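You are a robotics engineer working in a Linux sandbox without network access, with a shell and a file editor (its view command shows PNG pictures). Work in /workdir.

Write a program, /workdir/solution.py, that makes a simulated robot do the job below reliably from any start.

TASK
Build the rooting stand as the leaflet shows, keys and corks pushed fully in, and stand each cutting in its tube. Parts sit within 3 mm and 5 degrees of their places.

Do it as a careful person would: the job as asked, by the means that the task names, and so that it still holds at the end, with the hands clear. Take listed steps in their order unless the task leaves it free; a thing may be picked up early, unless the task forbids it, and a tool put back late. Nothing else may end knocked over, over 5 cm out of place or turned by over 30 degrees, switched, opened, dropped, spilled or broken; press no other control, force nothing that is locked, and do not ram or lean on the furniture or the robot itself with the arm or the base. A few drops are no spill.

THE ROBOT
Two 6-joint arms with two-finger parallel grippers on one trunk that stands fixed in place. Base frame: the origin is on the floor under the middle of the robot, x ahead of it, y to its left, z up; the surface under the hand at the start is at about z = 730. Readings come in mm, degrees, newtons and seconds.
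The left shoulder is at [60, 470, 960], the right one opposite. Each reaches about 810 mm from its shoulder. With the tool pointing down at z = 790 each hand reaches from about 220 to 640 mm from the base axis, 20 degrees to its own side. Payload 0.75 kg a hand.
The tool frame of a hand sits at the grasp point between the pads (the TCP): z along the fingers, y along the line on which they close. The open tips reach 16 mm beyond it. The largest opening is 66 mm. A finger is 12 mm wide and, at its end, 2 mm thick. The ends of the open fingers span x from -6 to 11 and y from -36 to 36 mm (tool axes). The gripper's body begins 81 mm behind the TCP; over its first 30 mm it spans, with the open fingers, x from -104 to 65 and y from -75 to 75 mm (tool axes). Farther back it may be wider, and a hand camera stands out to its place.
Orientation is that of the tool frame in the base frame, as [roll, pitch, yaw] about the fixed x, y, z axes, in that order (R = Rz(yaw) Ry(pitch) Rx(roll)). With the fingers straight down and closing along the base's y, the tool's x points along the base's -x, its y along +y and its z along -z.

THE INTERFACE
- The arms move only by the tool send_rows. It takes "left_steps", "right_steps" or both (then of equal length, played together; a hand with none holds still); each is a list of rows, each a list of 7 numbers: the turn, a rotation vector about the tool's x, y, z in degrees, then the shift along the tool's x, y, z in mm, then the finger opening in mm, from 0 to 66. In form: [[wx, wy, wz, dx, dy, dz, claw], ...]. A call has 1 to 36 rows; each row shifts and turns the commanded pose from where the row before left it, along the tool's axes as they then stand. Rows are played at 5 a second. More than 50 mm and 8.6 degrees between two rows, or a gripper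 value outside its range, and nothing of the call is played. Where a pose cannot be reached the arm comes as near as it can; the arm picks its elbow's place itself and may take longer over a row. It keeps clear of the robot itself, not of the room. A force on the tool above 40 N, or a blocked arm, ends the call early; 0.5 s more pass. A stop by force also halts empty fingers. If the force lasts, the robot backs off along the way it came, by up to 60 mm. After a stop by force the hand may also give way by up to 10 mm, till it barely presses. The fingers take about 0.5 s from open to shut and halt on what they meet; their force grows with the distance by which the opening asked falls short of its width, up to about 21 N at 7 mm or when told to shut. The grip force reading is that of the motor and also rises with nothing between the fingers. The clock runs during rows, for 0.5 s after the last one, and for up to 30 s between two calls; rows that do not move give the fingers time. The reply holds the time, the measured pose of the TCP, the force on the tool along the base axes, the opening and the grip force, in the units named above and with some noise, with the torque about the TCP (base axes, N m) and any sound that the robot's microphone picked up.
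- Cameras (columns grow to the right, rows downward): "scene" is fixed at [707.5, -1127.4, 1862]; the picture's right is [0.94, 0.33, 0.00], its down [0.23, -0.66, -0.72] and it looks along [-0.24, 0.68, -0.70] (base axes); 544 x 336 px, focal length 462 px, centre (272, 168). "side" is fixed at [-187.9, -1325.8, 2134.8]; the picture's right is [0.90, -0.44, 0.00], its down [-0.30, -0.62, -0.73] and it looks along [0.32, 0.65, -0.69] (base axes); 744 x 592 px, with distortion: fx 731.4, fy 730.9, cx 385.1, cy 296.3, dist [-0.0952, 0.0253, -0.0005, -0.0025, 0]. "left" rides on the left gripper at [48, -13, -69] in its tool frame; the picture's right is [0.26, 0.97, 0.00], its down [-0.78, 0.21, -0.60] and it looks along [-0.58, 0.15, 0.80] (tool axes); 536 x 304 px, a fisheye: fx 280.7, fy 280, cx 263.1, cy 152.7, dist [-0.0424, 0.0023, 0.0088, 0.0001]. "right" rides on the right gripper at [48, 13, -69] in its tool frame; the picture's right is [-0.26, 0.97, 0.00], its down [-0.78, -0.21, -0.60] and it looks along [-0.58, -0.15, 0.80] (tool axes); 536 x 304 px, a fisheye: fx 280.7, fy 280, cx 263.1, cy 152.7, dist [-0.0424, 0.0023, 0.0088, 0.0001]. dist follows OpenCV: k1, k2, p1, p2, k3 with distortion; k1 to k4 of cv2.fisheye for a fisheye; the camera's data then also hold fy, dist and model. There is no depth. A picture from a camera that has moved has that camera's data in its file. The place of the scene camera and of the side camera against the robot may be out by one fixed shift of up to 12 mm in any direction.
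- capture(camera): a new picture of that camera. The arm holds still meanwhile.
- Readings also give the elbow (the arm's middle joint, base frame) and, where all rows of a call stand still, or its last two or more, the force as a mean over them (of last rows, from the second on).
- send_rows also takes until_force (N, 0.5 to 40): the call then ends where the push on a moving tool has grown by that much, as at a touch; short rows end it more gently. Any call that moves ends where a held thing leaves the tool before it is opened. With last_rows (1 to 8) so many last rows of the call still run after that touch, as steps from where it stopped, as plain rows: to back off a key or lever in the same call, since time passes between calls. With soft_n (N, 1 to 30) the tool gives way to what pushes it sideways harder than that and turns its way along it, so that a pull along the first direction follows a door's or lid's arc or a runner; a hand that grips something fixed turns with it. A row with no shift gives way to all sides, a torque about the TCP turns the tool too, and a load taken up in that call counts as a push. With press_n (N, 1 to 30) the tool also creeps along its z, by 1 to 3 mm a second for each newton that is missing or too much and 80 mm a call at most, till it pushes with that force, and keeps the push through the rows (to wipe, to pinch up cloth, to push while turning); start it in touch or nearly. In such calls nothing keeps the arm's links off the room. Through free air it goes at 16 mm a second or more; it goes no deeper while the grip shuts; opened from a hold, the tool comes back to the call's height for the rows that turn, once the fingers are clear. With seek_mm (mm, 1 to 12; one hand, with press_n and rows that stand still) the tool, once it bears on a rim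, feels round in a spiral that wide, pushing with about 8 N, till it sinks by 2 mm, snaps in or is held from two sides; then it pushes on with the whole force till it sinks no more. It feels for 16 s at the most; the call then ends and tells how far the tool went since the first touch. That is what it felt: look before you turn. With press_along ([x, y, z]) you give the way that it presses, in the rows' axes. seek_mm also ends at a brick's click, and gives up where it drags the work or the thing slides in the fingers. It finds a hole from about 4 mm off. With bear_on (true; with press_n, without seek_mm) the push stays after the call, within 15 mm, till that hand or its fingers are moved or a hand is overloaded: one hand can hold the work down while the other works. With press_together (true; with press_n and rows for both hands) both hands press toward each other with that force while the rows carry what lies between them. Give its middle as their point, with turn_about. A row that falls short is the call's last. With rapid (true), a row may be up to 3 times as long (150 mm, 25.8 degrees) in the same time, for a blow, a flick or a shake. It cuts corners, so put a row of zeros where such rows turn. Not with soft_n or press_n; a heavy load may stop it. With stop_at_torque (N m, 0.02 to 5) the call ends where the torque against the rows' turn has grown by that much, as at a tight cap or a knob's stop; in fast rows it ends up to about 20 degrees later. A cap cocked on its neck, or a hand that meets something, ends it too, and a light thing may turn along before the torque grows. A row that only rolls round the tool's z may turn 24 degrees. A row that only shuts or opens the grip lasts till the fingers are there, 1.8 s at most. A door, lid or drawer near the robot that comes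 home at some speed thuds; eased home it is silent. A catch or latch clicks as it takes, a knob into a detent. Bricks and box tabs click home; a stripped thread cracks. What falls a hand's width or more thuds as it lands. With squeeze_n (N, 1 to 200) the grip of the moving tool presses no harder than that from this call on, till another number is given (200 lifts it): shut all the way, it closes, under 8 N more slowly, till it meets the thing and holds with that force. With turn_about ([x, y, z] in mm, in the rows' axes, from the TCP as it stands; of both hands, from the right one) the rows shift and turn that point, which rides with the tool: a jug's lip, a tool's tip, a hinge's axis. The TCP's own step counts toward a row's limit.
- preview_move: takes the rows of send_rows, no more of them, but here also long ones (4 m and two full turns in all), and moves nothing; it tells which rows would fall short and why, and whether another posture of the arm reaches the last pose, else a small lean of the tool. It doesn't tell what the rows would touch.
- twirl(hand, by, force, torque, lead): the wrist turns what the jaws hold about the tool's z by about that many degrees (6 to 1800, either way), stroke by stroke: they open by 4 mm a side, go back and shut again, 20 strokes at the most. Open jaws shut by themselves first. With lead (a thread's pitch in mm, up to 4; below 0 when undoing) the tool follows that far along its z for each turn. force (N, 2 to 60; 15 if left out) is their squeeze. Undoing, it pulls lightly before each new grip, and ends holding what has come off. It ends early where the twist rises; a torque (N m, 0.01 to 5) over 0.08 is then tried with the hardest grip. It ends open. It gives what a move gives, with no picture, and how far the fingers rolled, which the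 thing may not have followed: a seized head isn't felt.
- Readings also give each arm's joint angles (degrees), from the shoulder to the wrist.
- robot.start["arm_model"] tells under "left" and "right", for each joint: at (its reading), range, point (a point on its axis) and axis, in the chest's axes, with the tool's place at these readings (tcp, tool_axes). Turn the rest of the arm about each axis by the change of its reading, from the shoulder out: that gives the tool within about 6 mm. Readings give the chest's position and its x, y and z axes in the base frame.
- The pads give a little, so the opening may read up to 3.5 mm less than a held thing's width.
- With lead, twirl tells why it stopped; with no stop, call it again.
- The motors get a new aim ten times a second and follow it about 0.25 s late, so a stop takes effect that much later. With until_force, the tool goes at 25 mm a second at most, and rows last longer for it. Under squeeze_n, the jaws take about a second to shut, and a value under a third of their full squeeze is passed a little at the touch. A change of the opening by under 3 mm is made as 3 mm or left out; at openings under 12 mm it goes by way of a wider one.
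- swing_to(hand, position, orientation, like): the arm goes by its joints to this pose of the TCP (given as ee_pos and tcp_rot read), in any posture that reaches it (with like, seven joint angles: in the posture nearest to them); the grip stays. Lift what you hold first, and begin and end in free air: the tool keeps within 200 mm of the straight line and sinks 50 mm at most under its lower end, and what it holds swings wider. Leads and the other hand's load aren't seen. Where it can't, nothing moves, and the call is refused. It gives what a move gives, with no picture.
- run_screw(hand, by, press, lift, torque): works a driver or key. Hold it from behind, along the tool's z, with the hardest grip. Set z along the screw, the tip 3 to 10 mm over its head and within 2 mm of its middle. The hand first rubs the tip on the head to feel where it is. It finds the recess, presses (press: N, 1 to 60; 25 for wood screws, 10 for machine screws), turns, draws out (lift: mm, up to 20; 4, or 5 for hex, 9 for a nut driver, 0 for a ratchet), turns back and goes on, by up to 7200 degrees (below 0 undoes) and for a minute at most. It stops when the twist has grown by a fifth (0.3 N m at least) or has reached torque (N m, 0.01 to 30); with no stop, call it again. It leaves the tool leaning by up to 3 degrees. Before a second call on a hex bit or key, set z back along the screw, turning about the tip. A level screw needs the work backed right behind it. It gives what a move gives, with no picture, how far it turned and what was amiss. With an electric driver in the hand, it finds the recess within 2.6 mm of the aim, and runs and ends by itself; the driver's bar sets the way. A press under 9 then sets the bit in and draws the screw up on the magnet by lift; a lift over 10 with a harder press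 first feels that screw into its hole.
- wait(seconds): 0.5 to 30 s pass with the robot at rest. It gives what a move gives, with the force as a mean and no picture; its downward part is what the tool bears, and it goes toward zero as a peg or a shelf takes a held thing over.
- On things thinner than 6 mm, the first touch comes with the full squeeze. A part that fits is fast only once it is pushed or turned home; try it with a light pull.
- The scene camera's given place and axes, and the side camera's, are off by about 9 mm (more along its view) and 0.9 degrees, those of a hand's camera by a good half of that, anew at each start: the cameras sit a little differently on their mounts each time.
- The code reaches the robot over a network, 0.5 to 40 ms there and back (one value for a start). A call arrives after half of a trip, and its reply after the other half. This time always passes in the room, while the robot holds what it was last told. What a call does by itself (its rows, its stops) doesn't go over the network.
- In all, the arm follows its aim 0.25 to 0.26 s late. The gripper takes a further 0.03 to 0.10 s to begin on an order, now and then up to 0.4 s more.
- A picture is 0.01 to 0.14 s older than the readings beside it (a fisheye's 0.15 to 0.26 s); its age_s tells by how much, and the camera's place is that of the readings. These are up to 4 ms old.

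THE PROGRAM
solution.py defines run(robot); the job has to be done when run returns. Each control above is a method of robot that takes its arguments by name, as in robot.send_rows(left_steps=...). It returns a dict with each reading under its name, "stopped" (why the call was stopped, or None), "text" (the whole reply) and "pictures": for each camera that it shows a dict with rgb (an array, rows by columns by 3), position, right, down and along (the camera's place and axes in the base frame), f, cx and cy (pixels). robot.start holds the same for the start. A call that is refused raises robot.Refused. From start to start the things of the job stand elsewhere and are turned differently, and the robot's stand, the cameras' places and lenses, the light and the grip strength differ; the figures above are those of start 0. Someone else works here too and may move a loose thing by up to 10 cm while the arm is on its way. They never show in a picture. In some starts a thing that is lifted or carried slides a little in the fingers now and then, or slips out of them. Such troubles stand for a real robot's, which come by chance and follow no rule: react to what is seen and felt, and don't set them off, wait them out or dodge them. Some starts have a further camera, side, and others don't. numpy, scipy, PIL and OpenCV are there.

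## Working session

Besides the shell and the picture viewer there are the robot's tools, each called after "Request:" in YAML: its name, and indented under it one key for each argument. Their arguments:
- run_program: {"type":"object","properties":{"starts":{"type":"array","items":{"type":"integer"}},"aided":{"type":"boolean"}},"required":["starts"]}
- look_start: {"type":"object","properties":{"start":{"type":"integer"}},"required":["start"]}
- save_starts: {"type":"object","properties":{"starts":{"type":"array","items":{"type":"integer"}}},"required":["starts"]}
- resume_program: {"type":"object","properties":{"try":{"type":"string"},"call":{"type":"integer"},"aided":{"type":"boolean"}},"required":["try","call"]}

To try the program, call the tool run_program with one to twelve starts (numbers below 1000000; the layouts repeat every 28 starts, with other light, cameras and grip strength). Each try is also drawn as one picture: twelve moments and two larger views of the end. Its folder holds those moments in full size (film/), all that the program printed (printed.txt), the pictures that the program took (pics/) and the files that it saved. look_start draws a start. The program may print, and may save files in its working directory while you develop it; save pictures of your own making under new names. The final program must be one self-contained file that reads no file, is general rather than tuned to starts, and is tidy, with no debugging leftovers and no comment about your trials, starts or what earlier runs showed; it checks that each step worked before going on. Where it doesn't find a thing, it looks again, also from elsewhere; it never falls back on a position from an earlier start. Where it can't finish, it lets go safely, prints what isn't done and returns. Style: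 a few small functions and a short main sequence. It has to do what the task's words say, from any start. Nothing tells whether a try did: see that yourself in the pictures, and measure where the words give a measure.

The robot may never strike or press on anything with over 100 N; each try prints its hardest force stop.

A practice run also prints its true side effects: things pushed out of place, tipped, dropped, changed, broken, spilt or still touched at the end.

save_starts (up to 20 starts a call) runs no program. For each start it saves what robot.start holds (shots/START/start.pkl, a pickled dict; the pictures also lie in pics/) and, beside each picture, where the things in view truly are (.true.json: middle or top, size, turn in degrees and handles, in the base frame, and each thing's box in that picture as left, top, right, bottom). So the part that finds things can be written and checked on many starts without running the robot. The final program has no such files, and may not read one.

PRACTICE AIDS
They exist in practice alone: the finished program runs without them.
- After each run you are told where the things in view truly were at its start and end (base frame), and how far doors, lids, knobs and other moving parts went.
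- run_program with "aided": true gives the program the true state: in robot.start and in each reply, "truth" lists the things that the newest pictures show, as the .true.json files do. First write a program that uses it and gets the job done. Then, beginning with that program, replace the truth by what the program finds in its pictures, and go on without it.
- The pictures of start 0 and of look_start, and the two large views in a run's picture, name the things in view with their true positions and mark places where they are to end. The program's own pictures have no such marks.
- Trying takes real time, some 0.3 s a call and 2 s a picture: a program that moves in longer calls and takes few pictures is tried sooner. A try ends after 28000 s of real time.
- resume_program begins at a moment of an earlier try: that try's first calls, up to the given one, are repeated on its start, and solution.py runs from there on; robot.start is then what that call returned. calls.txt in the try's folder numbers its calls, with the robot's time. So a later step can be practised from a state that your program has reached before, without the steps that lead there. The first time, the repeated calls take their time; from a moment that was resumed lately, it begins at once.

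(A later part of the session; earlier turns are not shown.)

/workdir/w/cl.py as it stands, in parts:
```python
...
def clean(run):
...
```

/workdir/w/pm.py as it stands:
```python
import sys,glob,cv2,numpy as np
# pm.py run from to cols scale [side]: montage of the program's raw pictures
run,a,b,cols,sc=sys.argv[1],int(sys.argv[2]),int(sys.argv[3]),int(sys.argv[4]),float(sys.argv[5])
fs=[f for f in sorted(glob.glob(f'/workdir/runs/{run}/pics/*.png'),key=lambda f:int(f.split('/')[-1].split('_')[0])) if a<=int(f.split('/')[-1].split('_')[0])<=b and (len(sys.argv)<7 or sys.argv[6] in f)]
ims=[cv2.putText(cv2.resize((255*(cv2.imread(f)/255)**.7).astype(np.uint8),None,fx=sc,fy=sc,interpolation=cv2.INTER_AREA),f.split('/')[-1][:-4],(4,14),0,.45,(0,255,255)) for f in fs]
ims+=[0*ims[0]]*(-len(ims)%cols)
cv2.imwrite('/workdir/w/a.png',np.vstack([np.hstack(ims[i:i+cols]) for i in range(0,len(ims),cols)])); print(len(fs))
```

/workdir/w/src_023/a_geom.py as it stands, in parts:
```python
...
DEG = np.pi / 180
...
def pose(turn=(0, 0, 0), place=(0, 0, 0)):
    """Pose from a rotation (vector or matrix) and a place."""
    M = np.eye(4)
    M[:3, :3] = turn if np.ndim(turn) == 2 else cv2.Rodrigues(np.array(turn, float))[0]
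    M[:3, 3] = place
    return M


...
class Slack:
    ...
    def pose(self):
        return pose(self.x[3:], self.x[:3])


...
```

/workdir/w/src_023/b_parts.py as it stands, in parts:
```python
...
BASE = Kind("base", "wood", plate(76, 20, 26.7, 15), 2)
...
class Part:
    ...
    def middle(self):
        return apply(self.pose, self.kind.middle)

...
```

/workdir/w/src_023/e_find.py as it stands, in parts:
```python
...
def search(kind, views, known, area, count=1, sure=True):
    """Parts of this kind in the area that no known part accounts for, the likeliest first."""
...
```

```bash
cd /workdir; sed -n 55,200p runs/026_start169/calls.txt | cut -c1-150; ls runs/026_start169/pics | grep png | sed -n 25,70p | tr '\n' ' '
```

```text
55 125.4 s send_rows
56 125.4 s capture
57 129.0 s send_rows
58 136.9 s send_rows
59 138.4 s send_rows
60 138.4 s capture
61 139.8 s send_rows
62 139.8 s capture
63 141.2 s send_rows
64 142.2 s send_rows
65 143.7 s send_rows
66 150.5 s send_rows
67 151.4 s send_rows
68 153.0 s send_rows
69 154.5 s send_rows
70 156.1 s send_rows
71 158.2 s send_rows
72 158.3 s capture
73 161.0 s send_rows
74 161.1 s capture
75 166.0 s send_rows
76 166.1 s capture
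77 172.4 s send_rows
78 176.4 s send_rows
79 176.4 s capture
80 181.6 s send_rows
81 181.6 s capture
82 185.0 s send_rows
83 185.0 s capture
84 187.8 s send_rows
85 191.7 s send_rows
86 191.7 s capture
87 193.0 s send_rows
88 193.1 s capture
89 194.4 s send_rows
90 195.9 s send_rows
91 197.7 s send_rows
92 205.5 s send_rows
93 206.2 s send_rows
94 213.2 s send_rows
95 213.2 s capture
96 215.6 s send_rows
97 215.6 s capture
98 215.7 s capture
99 218.7 s send_rows
100 218.8 s capture
101 223.3 s send_rows
102 223.3 s capture
103 223.4 s capture
104 226.1 s send_rows
105 226.1 s capture
106 230.5 s send_rows
107 230.6 s capture
108 230.6 s capture
109 233.9 s send_rows
110 234.9 s send_rows
111 235.8 s send_rows
112 236.7 s send_rows
113 237.8 s send_rows
114 238.7 s send_rows
115 239.7 s send_rows
116 240.6 s send_rows
117 240.7 s capture
118 240.7 s capture
119 243.4 s send_rows
120 243.4 s capture
121 246.6 s send_rows
122 246.6 s capture
123 246.6 s capture
124 249.3 s send_rows
125 249.3 s capture
126 256.8 s send_rows
127 256.8 s capture
128 256.8 s capture
129 260.7 s send_rows
130 261.6 s send_rows
131 262.6 s send_rows
132 263.5 s send_rows
133 264.5 s send_rows
134 265.4 s send_rows
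135 266.4 s send_rows
136 266.4 s capture
137 272.2 s send_rows
138 272.2 s capture
139 272.2 s capture
140 274.9 s send_rows
141 274.9 s capture
142 278.3 s send_rows
143 278.3 s capture
144 278.3 s capture
145 282.3 s send_rows
146 282.3 s capture
147 284.7 s send_rows
148 284.7 s capture
149 284.8 s capture
150 288.5 s send_rows
151 289.4 s send_rows
152 290.4 s send_rows
153 291.3 s send_rows
154 292.3 s send_rows
155 293.2 s send_rows
156 294.1 s send_rows
157 295.1 s send_rows
158 295.2 s capture
159 295.2 s capture
160 298.7 s send_rows
161 298.7 s capture
162 301.1 s send_rows
163 301.1 s capture
164 301.1 s capture
165 303.6 s send_rows
166 303.6 s capture
167 310.1 s send_rows
168 310.2 s capture
169 310.2 s capture
170 313.6 s send_rows
171 314.5 s send_rows
172 315.4 s send_rows
173 316.4 s send_rows
174 317.3 s send_rows
175 318.3 s send_rows
176 319.3 s send_rows
177 320.3 s send_rows
178 320.3 s capture
179 323.6 s send_rows
180 323.6 s capture
181 323.7 s capture
182 326.2 s send_rows
183 326.3 s capture
184 329.4 s send_rows
185 329.5 s capture
186 329.5 s capture
187 332.0 s send_rows
188 332.0 s capture
189 335.2 s send_rows
190 335.2 s capture
191 335.2 s capture
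192 339.2 s send_rows
193 340.3 s send_rows
194 341.2 s send_rows
195 342.2 s send_rows
196 343.1 s send_rows
197 344.1 s send_rows
198 345.0 s send_rows
199 345.1 s capture
200 345.1 s capture
055_right.png 058_right.png 060_right.png 063_right.png 066_right.png 068_right.png 070_right.png 076_right.png 078_right.png 089_right.png 092_right.png 094_right.png 098_left.png 1000_right.png 1001_left.png 1003_right.png 1005_right.png 1006_left.png 1015_right.png 1016_left.png 1019_right.png 101_left.png 1021_right.png 1022_left.png 1024_right.png 1026_right.png 1027_left.png 1037_right.png 1039_right.png 103_left.png 1040_left.png 1042_right.png 1044_right.png 1045_left.png 1047_right.png 1049_right.png 1050_left.png 1059_right.png 1060_left.png 1063_right.png 1065_right.png 1066_left.png 1068_right.png 1070_right.png 1071_left.png 107_left.png 
```

```bash
cd /workdir; python3 w/pm.py 026_start169 86 165 5 0.6; ls runs/026_start169/pics/*.png | sed 's/.*\///' | sort -n | awk -F_ '$1>50 && $1<170' | tr '\n' ' '; cat src/c_view.py
```

```text
27
053_right.png 055_right.png 058_right.png 060_right.png 063_right.png 066_right.png 068_right.png 070_right.png 076_right.png 078_right.png 089_right.png 092_right.png 094_right.png 098_left.png 101_left.png 103_left.png 107_left.png 109_left.png 117_right.png 119_right.png 120_left.png 123_right.png 125_right.png 126_left.png 128_right.png 131_right.png 132_left.png 141_right.png 142_left.png 145_right.png 147_right.png 148_left.png 150_right.png 153_right.png 154_left.png 162_right.png 165_right.png 166_left.png 168_right.png 

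# ---------------------------------------------------------------- pictures

# Middle and spread of log(red / green), log(blue / green) and log(green), counted from the table's.
COLOURS = {"table": ((0, 0, -.1), (.07, .1, .8)), "grey": ((.12, .21, -.5), (.07, .09, .4)),
           "wood": ((.39, -.23, -.2), (.15, .19, .7)), "dark wood": ((.41, .03, -.65), (.2, .2, .65)),
           "ground": ((.08, .1, -.35), (.2, .25, .7)),
           "brown": ((.55, -.15, -.6), (.35, .6, 1.2)), "green": ((-.3, -.65, -.4), (.25, .4, .9)),
           "purple": ((.62, .7, -1.1), (.3, .35, 1)), "red": ((1.2, .15, -1.3), (.5, .3, 1)),
           "black": ((.15, .15, -1.9), (.3, .3, 1.2))}


class View:
    """A hand camera's picture, with the chain of poses that leads to the hand."""

    def __init__(self, picture, arm):
        self.arm, self.opening, self.blockers = arm, arm.width, arm.partner.body
        self.hand_slack = Slack(.4, .1)
        self.hand_chain = [*arm.chain, self.hand_slack]
        self.chain = [*self.hand_chain, *arm.mount]
        self.focal = np.array([picture["f"], picture["fy"]])
        self.centre = np.array([picture["cx"], picture["cy"]])
        self.lens = np.r_[picture["dist"][::-1], 1]
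        self.rgb = cv2.GaussianBlur(picture["rgb"].astype(np.float32), (0, 0), .6)
        self.shades = {}
        self.update()
        self.mask_fingers()

    def update(self):
        self.pose = follow(self.chain)[0]
        self.hand = follow(self.hand_chain)[0]
        self.eye = self.pose[:3, 3]

    def mask_fingers(self):
        """Marks the pixels that neither a finger nor the picture's border spoils."""
        self.free = np.zeros(self.rgb.shape[:2], np.uint8)
        self.free[4:-4, 4:-4] = 1
        for piece in finger_pieces(self.opening):
            pixels = self.project(apply(self.hand, piece))
            cv2.fillConvexPoly(self.free, cv2.convexHull(pixels.round().astype(np.int32)), 0)
        self.free = cv2.erode(self.free, np.ones((7, 7), np.uint8))

    def tones(self):
        red, green, blue = cv2.split(np.log(self.rgb + 6))
        return np.dstack([red - green, blue - green, green])

    def shade(self, colour):
        """How much each pixel is of this colour (0 to 255). Glass is what slightly tints the table or a mat."""
        if colour not in self.shades:
            tones = self.tones() - self.arm.table_tone
            if colour == "glass":
                cyan = cv2.GaussianBlur(.57 * tones[..., 1] - tones[..., 0], (0, 0), .7)
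                plain = np.float32(abs(cyan) < .04)
                cyan -= cv2.blur(cyan * plain, (61, 61)) / (cv2.blur(plain, (61, 61)) + .05)
                share = np.clip(np.maximum(cyan, -.6 * cyan) / .04 - .25, 0, 1)
            elif colour == "mat":
                share = .5 + self.shade("grey") / 510 - self.shade("table") / 510
            else:
                middle, spread = COLOURS[colour]
                share = 1 / (1 + (((tones - middle) / spread) ** 2).sum(2) ** 3)
            self.shades[colour] = (255 * share).astype(np.uint8)
        return self.shades[colour]

    def grain(self, blur):
        """How clearly the picture changes along one direction at each pixel, as cosine and sine of twice its angle."""
        if blur not in self.shades:
            dy, dx = np.gradient(np.log(self.rgb + 25), axis=(0, 1))
            sums = np.dstack([(dx * dx - dy * dy).sum(2), 2 * (dx * dy).sum(2), (dx * dx + dy * dy).sum(2)])
            sums = cv2.GaussianBlur(sums * self.free[..., None] / np.sqrt(sums[..., 2:] + 1e-3), (0, 0), blur)
            self.shades[blur] = sums[..., :2] / (sums[..., 2:] + .03 / blur)
        return self.shades[blur]

    def runs_along(self, pixels, next_pixels, blur):
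        """How well the picture's edges run from each pixel toward the next (-1 to 1)."""
        x, y = np.moveaxis(unit(next_pixels - pixels), -1, 0)
        return (sample(self.grain(blur), pixels) * np.stack([y * y - x * x, -2 * x * y], -1)).sum(-1) * sample(self.free, pixels)

    def unexplained(self, parts, ground_only):
        """Marks the free pixels that none of these parts covers."""
        mask = self.free * (self.shade("ground") > 128 if ground_only else np.uint8(1))
        for part in parts:
            for frame in part.kind.solid.frames[part.kind.colour == "mat":]:
                points = apply(part.pose_in(self), frame)
                if (ahead := (points - self.eye) @ self.pose[:3, 2] > 0).any():
                    cv2.fillConvexPoly(mask, cv2.convexHull(self.project(points[ahead]).round().astype(np.int32)), 0)
        return cv2.erode(mask, np.ones((5, 5), np.uint8))

    def project(self, points):
        C = (points - self.eye) @ self.pose[:3, :3]
        r = np.hypot(C[..., 0], C[..., 1]) + 1e-9
        a = np.minimum(np.arctan2(r, C[..., 2]), 1.5)
        return C[..., :2] * (a * np.polyval(self.lens, a * a) / r)[..., None] * self.focal + self.centre

    def ray(self, pixels):
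        u = (pixels - self.centre) / self.focal
        a = bent = norm(u, axis=-1, keepdims=True)
        for _ in range(5):
            a = bent / np.polyval(self.lens, a * a)
        return np.concatenate([unit(u) * np.sin(a), np.cos(a)], -1) @ self.pose[:3, :3].T

    def normals(self, points, directions):
        """Pixels of edge points, and the picture directions across the edges."""
        pixels = self.project(points)
        return pixels, unit(self.project(points + .2 * directions) - pixels)[..., ::-1] * [1, -1]

    def edge_offsets(self, pixels, across, reach, colour, faint=False):
        """How far across each expected edge the picture has one (or this colour ends), and how sure that is."""
        s = np.linspace(-1, 1, 25) * max(3.5, 2.5 * reach)
        line = pixels[:, None] + across[:, None] * s[:, None]
        image = self.shade(colour) if colour else self.rgb
        values = sum(sample(image, line + t * across[:, None, ::-1] * [1, -1]) / 3 for t in (-1.3, 0, 1.3))
        fall = values[:, :-2] - values[:, 2:]
        slope = np.maximum(fall, 0) if colour else norm(fall, axis=2) / (s[2] - s[0])
        a, b, c = slope[:, :-2], slope[:, 1:-1], slope[:, 2:]
        at = s[2:-2] + (s[1] - s[0]) * np.clip((a - c) / np.minimum(2 * (a - 2 * b + c), -1e-9), -1, 1)
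        contrast = (b / (800 if colour else values[:, 2:-2].mean(2) + 25)) ** 2
        weight = ((b > a) & (b >= c)) * contrast / (contrast + (.001 if faint else .007)) * np.exp(-.5 * (at / reach) ** 2)
        total = weight.sum(1) + 1e-9
        return (weight * at).sum(1) / total, total / (total + .15)


def sample(image, pixels):
    """The image's values at any array of pixels; zero outside."""
    flat = np.zeros((-(-pixels[..., 0].size // 1024), 1024, 2), np.float32)
    flat.reshape(-1, 2)[:pixels[..., 0].size] = pixels.reshape(-1, 2)
    values = cv2.remap(image, flat, None, cv2.INTER_LINEAR).reshape(-1, *image.shape[2:])
    return values[:pixels[..., 0].size].reshape(*pixels.shape[:-1], *image.shape[2:])


def seen_edges(view, part, others, rim_only=False):
    """The part's edge points and directions that nothing hides in this view."""
    M = part.pose_in(view)
    P, D = (part.kind.hull if rim_only else part.kind.solid).edges(apply(inv(M), view.eye), rim_only)
    keep = sample(view.free, view.project(apply(M, P))) > 0 if part.kind.name != "finger" else P[:, 2] > -29
    for other in (*others, *view.blockers):
        if keep.any() and not other.kind.glass and not (rim_only and other is part):
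            back = inv(other.pose_in(view))
            keep[keep] = ~other.kind.solid.hides(apply(back @ M, P[keep]), apply(back, view.eye))
    return P[keep], D[keep]


def adjust(views, parts, slacks, others=(), reaches=(3, 2, 2, 1.5, 1.5, 1, 1, 1), roughly=False):
    """Sets the slacks so that the parts' edges meet those in the pictures; gives how well they do (0 to 1)."""
    columns = {s: slice(6 * i, 6 * i + 6) for i, s in enumerate(slacks)}
    spread = np.concatenate([s.spread for s in slacks]) + 1e-6
    for step, reach in enumerate(reaches):
        if step % 3 == 0:
            edges = {(v, p): seen_edges(v, p, {*parts, *others}, roughly) for v in views for p in parts}
        H, g = np.diag(spread ** -2), np.concatenate([s.expected - s.x for s in slacks]) / spread ** 2
        found = [np.zeros(3)]
        for (view, part), (P, D) in edges.items():
            if len(P) < 6:
                continue
            M, part_frames = follow(part.chain_in(view))
            P = apply(M, P)
            pixels, across = view.normals(P, D @ M[:3, :3].T)
            offset, weight = view.edge_offsets(pixels, across, reach, roughly and part.kind.colour, part.kind.glass)
            found.append(weight * np.exp(-.5 * offset ** 2))
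            pull = np.stack([((view.project(P + e) - pixels) * across).sum(1) for e in np.eye(3) * .01], 1) / .01
            A = np.zeros((6, len(g)))
            for sign, frames in ((1, part_frames), (-1, follow(view.chain)[1])):
                for slack in frames.keys() & columns.keys():
                    A[:, columns[slack]] += sign * adjoint(frames[slack])
            J = np.c_[pull, np.cross(P, pull)]
            weighted = J.T * weight / (1 + reach) ** 2
            H += A.T @ (weighted @ J) @ A
            g += A.T @ (weighted @ offset)
        change = np.linalg.solve(H * spread * spread[:, None], g * spread) * spread
        for slack in slacks:
            slack.x = slack.x + change[columns[slack]]
        for view in views:
            view.update()
    return np.concatenate(found).mean()
```

View /workdir/w/a.png

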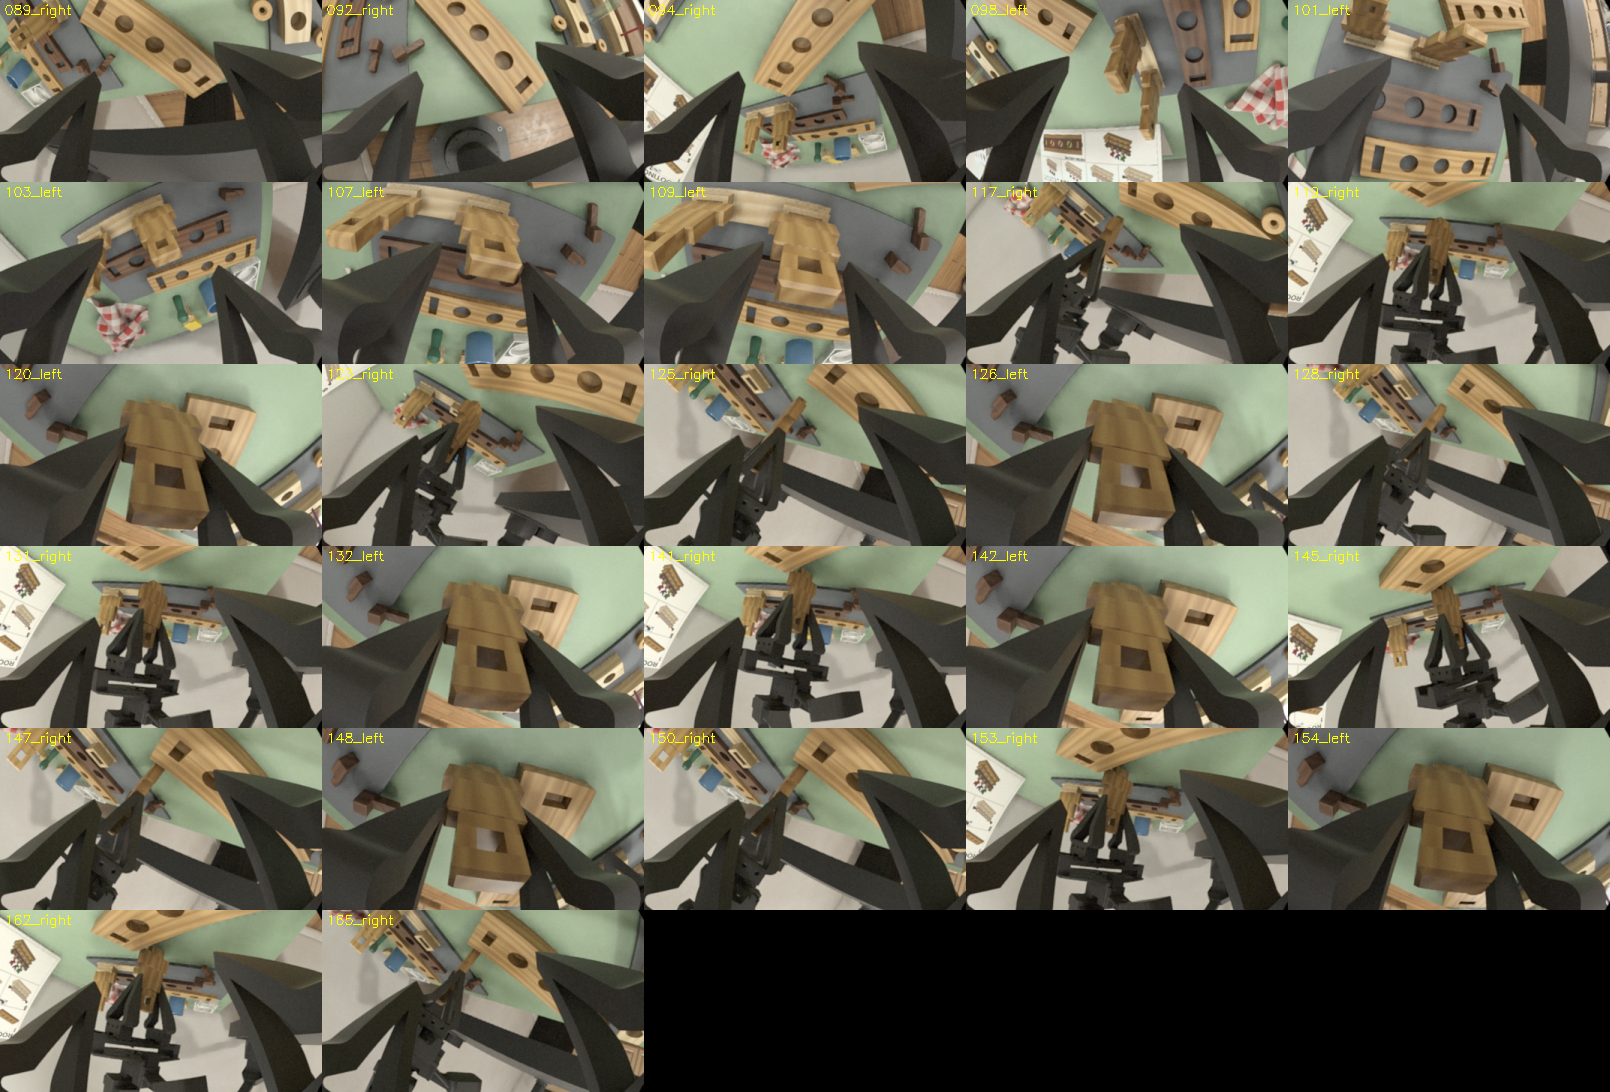

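```bash
cd /workdir; cat > w/c7.py <<'E'
exec(open('/workdir/w/cl.py').read())
job,view,parts=clean('026_start169')
for ns in((66,68,70),(89,92,94),(98,101),(117,119),(123,125),(145,147)):
    b=search(BASE,[view(n) for n in ns],[],(250,560,-160,120))
    for b in b: print(ns,b.middle.round(1),round(np.arctan2(b.pose[1,0],b.pose[0,0])/DEG,1),round(b.score,2),round(b.match,2))
E
python3 w/c7.py; cat src/b_parts.py; cat src/a_geom.py | sed -n 100,196p
```

```text
(66, 68, 70) [450.7 -25.5 741.2] -0.9 1.39 0.6
(89, 92, 94) [344.7  19.4 740.5] 30.2 1.46 0.72
(98, 101) [343.9  19.4 740.4] -149.5 1.22 0.69
(117, 119) [382.3 -48.1 738.6] 37.0 1.32 0.76
(123, 125) [381.6 -49.  739.2] -142.7 1.34 0.64
(145, 147) [381.9 -48.7 738.8] -142.4 1.38 0.74


# ---------------------------------------------------------------- parts

SOCKETS = (-52, 0, 52)
MORTISES = (-95, 95)
FINGER = [np.r_[box(-.5, 9.6, -.6, .2, 13, 13), box(-16, 18, 3.4, 20.5, -31.4, -31.4)],
          np.r_[box(-16, 18, 3.4, 20.5, -31.4, -31.4), box(-27, 29, 3.4, 27, -61, -51)]]


def finger_pieces(opening):
    """Corners of both fingertips, then of both fingers' roots, in the tool's frame."""
    return [(piece + [0, opening / 2, 0]) * [1, side, 1] for piece in FINGER for side in (1, -1)]


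def plate(width, height, slot, depth):
    sockets = [turned((max(height - 12, 0), 13.4), (height, 13.4)) + [x, 0, 0] for x in SOCKETS]
    slots = [box(x - 6.45, x + 6.45, -slot / 2, slot / 2, height - depth, height) for x in MORTISES]
    return Solid([box(-115, 115, -width / 2, width / 2, 0, height)], sockets + slots)


class Kind:
    """What like parts share. A part's origin is the middle of its foot, as it stands when fitted."""

    def __init__(self, name, colour, solid, symmetry=1, lies=(), falls=(), bulk=None, hull=None, mark=None, fixture=False):
        self.name, self.colour, self.solid, self.bulk = name, colour, solid, bulk or solid
        self.glass, self.symmetries = colour == "glass", circle(symmetry)
        corners = solid.corners if mark is None else mark
        self.middle, self.extent = (corners.min(0) + corners.max(0)) / 2, np.ptp(corners, axis=0)
        self.size = norm(self.extent)
        self.hull = hull or Solid([corners], step=self.size / 30)
        self.all_rests = np.array([turn(*np.radians(r)) for r in ((0, 0, 0), *lies, *falls)])
        self.rests = self.all_rests[:1 + len(lies)]
        self.headings = spin(2, np.array([-.2, 0, .2])) if fixture else circle(24)
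        self.perch = (0, 0) if fixture else (12, 12) if bulk else (0, 14)

    def allow_falls(self):
        """From now on, such parts are also looked for as they may lie after a fall."""
        self.rests, self.perch = self.all_rests, (0, 14)

    def tilts(self, poses):
        """About which axes such a part may be turned: what stands on its foot stands level."""
        free = (poses[..., 2, 2] < .999) | (self is KEY)
        return np.stack([free, free, free | True], -1)


BASE = Kind("base", "wood", plate(76, 20, 26.7, 15), 2)
WIDE_RAIL = Kind("wide rail", "wood", plate(54, 10, 38.7, 10), 2)
NARROW_RAIL = Kind("narrow rail", "dark wood", plate(44, 10, 26.7, 10), 2)
RAILS = (WIDE_RAIL, NARROW_RAIL)
UPRIGHT = Kind("upright", "wood", Solid(
    [squared((0, 4.5, 11.5), (2, 6, 13), (98.8, 6, 13), (100.8, 4.4, 11.4)), box(-6, 6, -26, 26, 14.4, 36.4),
     box(-6, 6, -19, 19, 30, 69)], [box(-6, 6, -5.55, 5.55, 80, 91.1)]), 2, falls=[(0, 90, 0)])
KEY = Kind("key", "brown", Solid(
    [box(-22.3, -5.8, -6.8, 6.8, 0, 21.8), np.r_[box(-7, 20.8, -5, 5, 0, 9.9), box(22.3, 22.3, -3.5, 3.5, 1.3, 8.5)]]),
    1, [(90, 0, 0), (-90, 0, 0)], [(0, -90, 0), (180, -15, 0)])
TUBE = Kind("tube", "glass", Solid([turned((0, 9), (5, 12.8), (100, 12.8))], [turned((-2000, 9), (100, 11.3))]),
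            24, [(0, 55, 0), (0, 89, 0)])
END_FOR_END = shift(z=100) @ turn(x=np.pi)
CORK = Kind("cork", "wood", Solid(
    [turned((0, 8.9), (10.6, 10.8)), turned((10.3, 14.4), (21, 14.4))], [turned((18.6, 4), (21, 6.3))]),
    24, [(0, 62, 0)], [(180, 0, 0)])
STEM = turned((0, 2.8), (142, 2.8))
LEAVES = squared((126, 4, 1), (142, 24, 2), (172, 4, 2))
CROWN = squared((127, 4, 3), (140, 25, 5), (158, 27, 5), (175, 10, 4))
CUTTINGS = [Kind(f"{c} cutting", c, Solid([STEM]), 2, (), [(90, 0, 0)], Solid([STEM, CROWN]), Solid([STEM, LEAVES]), LEAVES)
            for c in ("green", "purple", "red")]
BARE_STEM = Solid([turned((112, 2.8), (136, 2.8))], step=1.5)
MAT = box(-164, 164, -106, 106, 0, 8)
LEFT_MAT = Kind("mat with the holder", "mat", Solid(
    [box(-164, 164, -107.5, 107.5, 0, 8), box(6, 138, -95, -63, 7, 13)]
    + [box(x - 19.5, x + 19.5, -91.7, -66.3, 12, 27) for x in (28, 116)]), mark=MAT, fixture=True)
RIGHT_MAT = Kind("mat with the racks", "mat", Solid(
    [box(-164.5, 164.5, -104.5, 104.5, 0, 8), box(-119.4, 80.6, 47.4, 91.4, 7, 34), box(-139, 139, -84.5, -48.3, 7, 44.5)],
    [turned((12, 13.4), (34, 13.4)) + [x - 19.4, 69.4, 0] for x in (-68, 0, 68)]), mark=MAT, fixture=True)
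TRAY = Kind("tray", "brown", Solid([box(-150, 150, -110, 110, 0, 38)]), fixture=True)
SHEET = pose((0, 30 * DEG, 0), (0, 0, 2))
LEAFLET = Kind("leaflet", "brown", Solid([np.r_[apply(SHEET, box(0, 1, -210, 210, 0, 297)), box(0, 150, -210, 210, 0, 0)]]),
               mark=apply(SHEET, box(0, 1, -190, -11, 17, 77)), fixture=True)
GAP = Kind("gap before the table", "", Solid([box(-140, 0, y, y + 100, -2, -1) for y in range(-500, 600, 100)], step=10))
CLUTTER = Kind("other things", "", Solid([box(x, x + 110, 140, 300, 0, 60) for x in range(-190, 250, 110)], step=10))

# Where a part may be pinched: the point, the degrees from its y at which the fingers close, and the width there.
PINCHES = {
    BASE: [((x, 25.7, 17), 0, 24.6) for x in SOCKETS] + [((26, 0, 17), 90, 25.2)],
    UPRIGHT: [((0, 0, 58), 0, 38), ((0, 0, 58), 90, 12)],
    WIDE_RAIL: [((0, 0, 7), 0, 54)],
    NARROW_RAIL: [((0, 0, 7), 0, 44)],
    KEY: [((-14, 0, 14), 0, 13.6), ((-14, 0, 19), 90, 16.5)],
    TUBE: [((0, 0, z), 0, 25.6) for z in (89, 55, 10)],
    CORK: [((0, 0, 16.5), 0, 28.6)],
    **{kind: [((0, y, 104), angle, 5.6) for y, angle in ((0, 90), (2.5, 90), (-2.5, 90), (0, 70), (0, 110), (0, 50), (0, 130))]
       for kind in CUTTINGS}}

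# How a part may be put down on the way: its turns about x and y on the table, and holes in the racks.
SET_DOWN = {KEY: [(0, 0), (25, 0), (-25, 0), (90, 0), (-90, 0)], TUBE: [(0, 90), (0, 72)],
            CORK: [(0, 0), (0, 62)]}
RACK_HOLES = {TUBE: [(x - 19.4, 69.4, 12) for x in (-68, 0, 68)],
              **{kind: [(x, -66.4, 12) for x in (-98, 0, 98)] for kind in CUTTINGS}}


class Part:
    """A thing that lies loose, or that is carried by an arm or by another part."""

    def __init__(self, kind, M, holder=None):
        self.kind, self.match, self.likeness, self.score = kind, 0, 0, 0
        self.give, self.origin, self.misses, self.right_way = 0, None, [], 0
        self.put(M, holder)

    def put(self, M, holder=None, mm=(4, 4, 2), degrees=(1, 1, 4), pivot=None):
        """Sets the pose, and how far it may be out along and about the pivot's axes."""
        pivot = shift(*apply(M, self.kind.middle)) if pivot is None else pivot
        self.holder, self.slack = holder, Slack(mm, degrees)
        self.links = [inv(holder.pose) @ pivot if holder else pivot, self.slack, inv(pivot) @ M]

    def chain_in(self, view):
        if self.holder is view.arm:
            return view.hand_chain + self.links
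        return self.chain

    def pose_in(self, view):
        return follow(self.chain_in(view))[0]

    @property
    def chain(self):
        return (self.holder.chain if self.holder else []) + self.links

    @property
    def pose(self):
        return follow(self.chain)[0]

    @property
    def middle(self):
        return apply(self.pose, self.kind.middle)

    @property
    def seen(self):
        """Whether the pictures of the last fit bear this pose out."""
        return self.score > (.6 if self.kind in CUTTINGS else .8 if self.kind is CORK else .74) and self.likeness > .12

    def covers(self, point):
        return self.kind.hull.distance(apply(inv(self.pose), point)) < 6
def follow(chain):
    """The pose at the end of a chain of poses and slacks, and the frame of each slack."""
    M, frames = np.eye(4), {}
    for link in chain:
        if isinstance(link, Slack):
            M = frames[link] = M @ link.pose
        else:
            M = M @ link
    return M, frames


# ---------------------------------------------------------------- shapes

BEVELS = unit(np.array([d for d in itertools.product(range(-2, 3), repeat=3) if 2 in np.abs(d)]))


def box(x0, x1, y0, y1, z0, z1):
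    return np.array(list(itertools.product((x0, x1), (y0, y1), (z0, z1))), float)


def squared(*levels):
    """Corners of a piece given by (z, half length, half width) at some heights."""
    return np.concatenate([box(-a, a, -b, b, z, z)[::2] for z, a, b in levels])


def turned(*levels):
    """Corners of a round piece given by (z, radius) at some heights."""
    a = np.arange(32) * np.pi / 16
    return np.concatenate([np.c_[r * np.cos(a), r * np.sin(a), z + 0 * a] for z, r in levels])


def hull_edges(hull, step):
    """Rows of (point, direction, the normals of both faces) along the edges of a convex piece."""
    rows = []
    for i, k in np.ndindex(hull.neighbors.shape):
        j = hull.neighbors[i, k]
        n1, n2 = hull.equations[i, :3], hull.equations[j, :3]
        if i < j and n1 @ n2 < .9995:
            a, b = hull.points[np.delete(hull.simplices[i], k)]
            n = max(1, round(norm(b - a) / step))
            along = a + (np.arange(n)[:, None] + .5) / n * (b - a)
            rows.append(np.c_[along, np.tile(np.r_[unit(np.cross(n1, n2)), n1, n2], (n, 1))])
    return np.concatenate(rows)


class Solid:
    """Convex pieces less convex holes, with points along the edges that a camera may see."""

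    def __init__(self, pieces, holes=(), step=2.5):
        hulls = [ConvexHull(p) for p in (*pieces, *holes)]
        planes = [np.unique(h.equations.round(5), axis=0) for h in hulls]
        self.pieces, self.holes = planes[:len(pieces)], planes[len(pieces):]
        self.bevelled = [np.r_[p, np.c_[BEVELS, -(corners @ BEVELS.T).max(0)]] for p, corners in zip(planes, pieces)]
        self.corners = np.concatenate(pieces)
        self.low, self.high = self.corners.min(0), self.corners.max(0)
        edges = [hull_edges(h, step) for h in hulls]
        self.piece_middle = np.concatenate([h.points.mean(0) + 0 * e[:, :3] for h, e in zip(hulls, edges)])
        self.frames = [e[::4, :3] for e in edges[:len(pieces)]]
        outer = np.concatenate([np.full(len(e), i < len(pieces)) for i, e in enumerate(edges)])
        P, D, N1, N2 = np.split(np.concatenate(edges), 4, 1)
        around = np.arange(16) * np.pi / 8 + .1
        filled = sum(self.distance(P + .3 * (np.cos(a) * N1 + np.sin(a) * np.cross(D, N1))) < 0 for a in around)
        smooth = (N1 * N2).sum(1) > .93
        keep = np.where(smooth, outer & (abs(self.distance(P)) < .05), filled % 8 > 0)
        self.P, self.D, self.N1, self.N2, self.smooth = (a[keep] for a in (P, D, N1, N2, smooth))
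        self.piece_middle = self.piece_middle[keep]
        self.jutting = (outer & (filled < 8) | smooth)[keep]

    def distance(self, points, closely=False):
        """Signed distance of points from the surface; off the corners it is too small, unless reckoned closely."""
        flat = points.reshape(-1, 3).T
        d = np.min([(p[:, :3] @ flat + p[:, 3:]).max(0) for p in (self.bevelled if closely else self.pieces)], 0)
        for p in self.holes:
            d = np.maximum(d, -(p[:, :3] @ flat + p[:, 3:]).max(0))
        return d.reshape(points.shape[:-1])

    def hides(self, points, eye):
        """Which points lie behind this solid, seen from the eye."""
        u = unit(eye - points) + 1e-9
        a, b = (self.low - points) / u, (self.high - points) / u
        near = np.maximum(np.minimum(a, b).max(1), .4)
        far = np.minimum(np.maximum(a, b).min(1), norm(eye - points, axis=1))
        hit = far > near + .3
        if hit.any():
            t = near[hit, None] + (far - near)[hit, None] * np.linspace(.1, .99, 14) ** 1.6
            hit[hit] = self.distance(points[hit, None] + u[hit, None] * t[..., None]).min(1) < -.03
        return hit

    def facing(self, eyes):
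        """How far each eye lies in front of the two faces at each edge point."""
        return [eyes @ N.T - (self.P * N).sum(1) for N in (self.N1, self.N2)]

    def edges(self, eye, rim_only):
        """Points and directions of the edges and rounded outlines that face the eye."""
        a, b = self.facing(eye)
        keep = np.where(self.smooth | rim_only, a * b < 0, ~self.jutting | (a > 0) | (b > 0))
        return self.P[keep], self.D[keep] * np.sign(b[keep, None])
```

View /workdir/runs/026_start168/film.png

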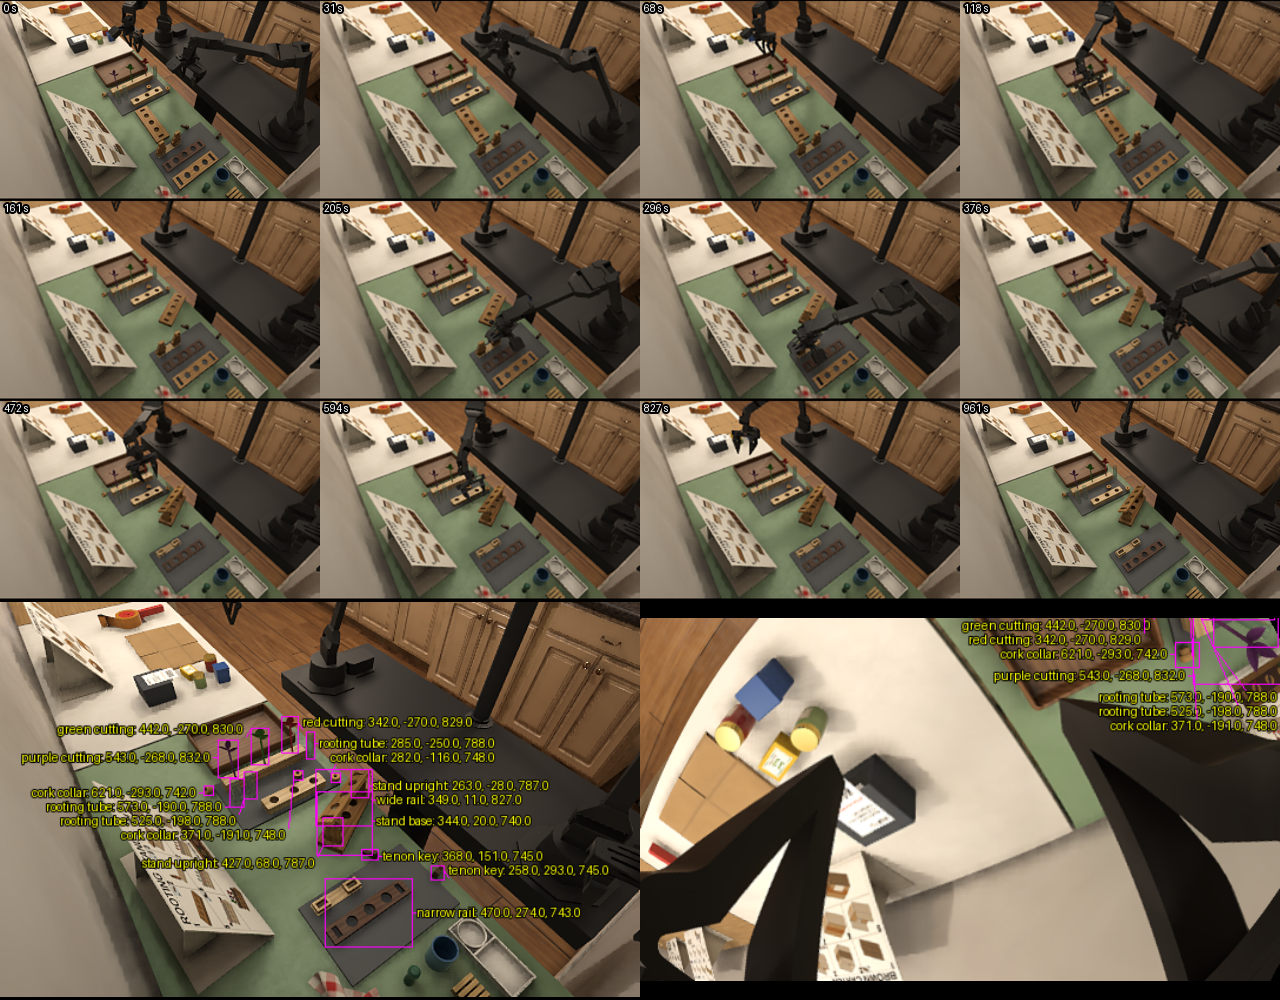

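View /workdir/runs/026_start170/film.png

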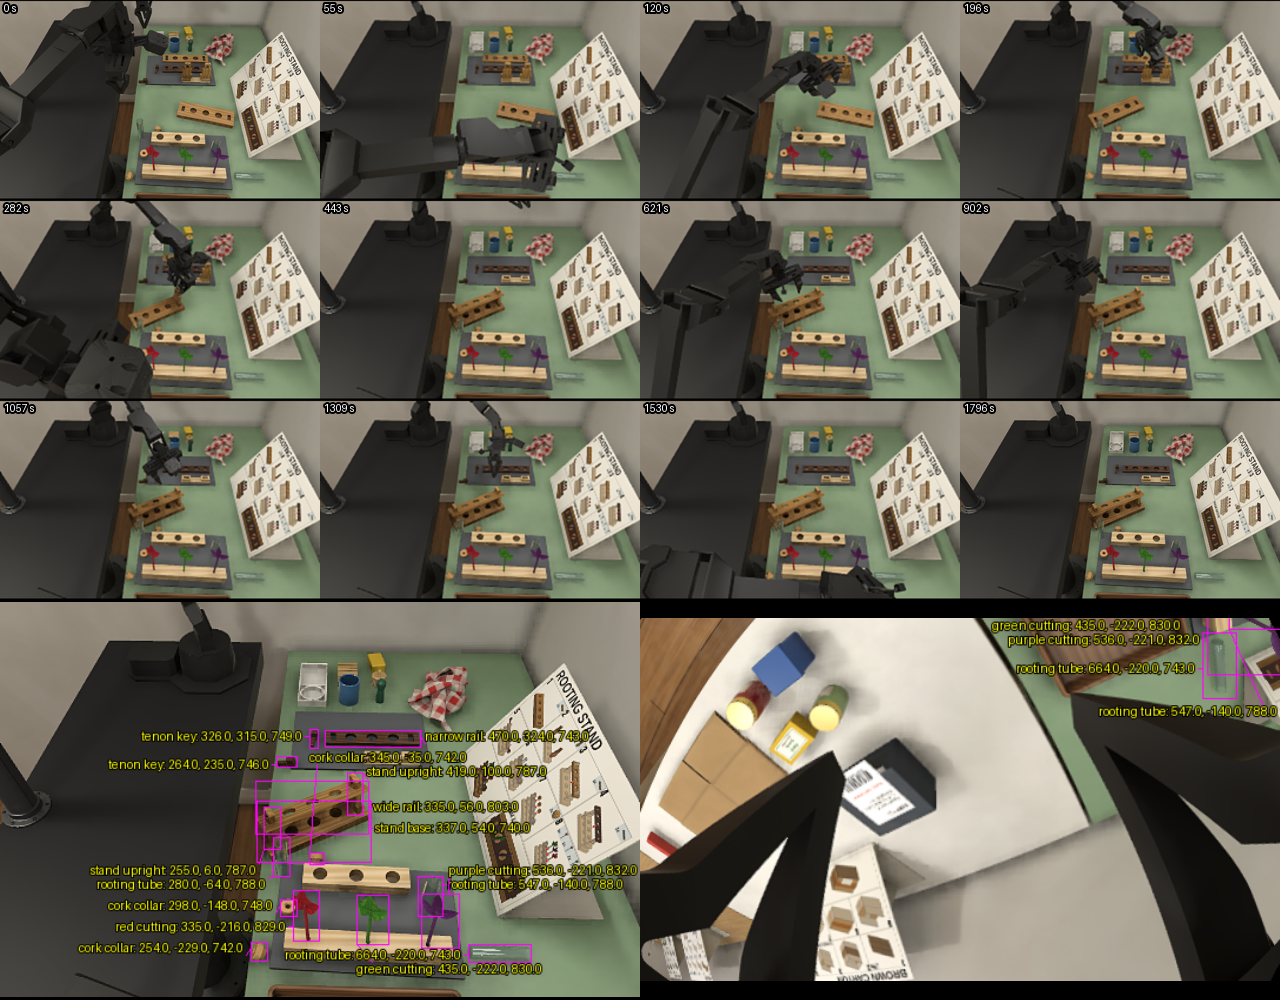

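```bash
cd /workdir; for s in 168 170; do ls runs/026_start$s/pics/*.png | sed 's/.*\///' | sort -n | awk -F_ '$1>170 && $1<380' | tr '\n' ' '; echo; done; python3 w/pm.py 026_start170 205 300 5 0.6
```

```text
174_right.png 177_right.png 178_left.png 191_right.png 192_left.png 197_right.png 198_left.png 202_left.png 204_left.png 207_left.png 210_left.png 212_left.png 223_left.png 225_left.png 227_left.png 230_right.png 233_right.png 235_right.png 237_right.png 239_right.png 241_right.png 245_left.png 247_left.png 249_left.png 252_left.png 254_left.png 265_right.png 267_right.png 269_right.png 272_right.png 274_right.png 276_right.png 278_right.png 280_right.png 282_right.png 287_left.png 289_left.png 291_left.png 293_left.png 295_left.png 297_left.png 299_left.png 302_left.png 304_left.png 306_left.png 308_left.png 310_left.png 313_right.png 315_right.png 317_right.png 320_right.png 322_right.png 324_right.png 326_right.png 328_right.png 330_right.png 332_right.png 334_right.png 336_right.png 339_right.png 341_right.png 343_right.png 345_right.png 347_right.png 349_right.png 351_right.png 353_right.png 355_right.png 358_right.png 360_right.png 362_right.png 364_right.png 366_right.png 368_right.png 370_right.png 372_right.png 375_right.png 377_right.png 379_right.png 
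171_left.png 175_left.png 177_left.png 185_right.png 187_right.png 188_left.png 201_right.png 202_left.png 206_right.png 207_left.png 212_left.png 214_left.png 216_left.png 219_left.png 222_left.png 233_right.png 235_right.png 237_right.png 239_right.png 241_right.png 243_right.png 246_right.png 248_right.png 250_right.png 255_left.png 257_left.png 259_left.png 261_left.png 263_left.png 265_left.png 267_left.png 269_left.png 272_left.png 274_left.png 276_left.png 278_left.png 281_right.png 283_right.png 286_right.png 288_right.png 290_right.png 292_right.png 294_right.png 296_right.png 298_right.png 300_right.png 302_right.png 305_right.png 308_left.png 310_left.png 312_left.png 316_right.png 318_right.png 320_right.png 322_right.png 324_right.png 326_right.png 329_right.png 331_right.png 333_right.png 335_right.png 337_right.png 339_right.png 341_right.png 343_right.png 345_right.png 348_right.png 350_right.png 352_right.png 354_right.png 356_right.png 358_right.png 360_right.png 362_right.png 364_right.png 367_right.png 369_right.png 371_right.png 374_left.png 376_left.png 378_left.png 
38
```

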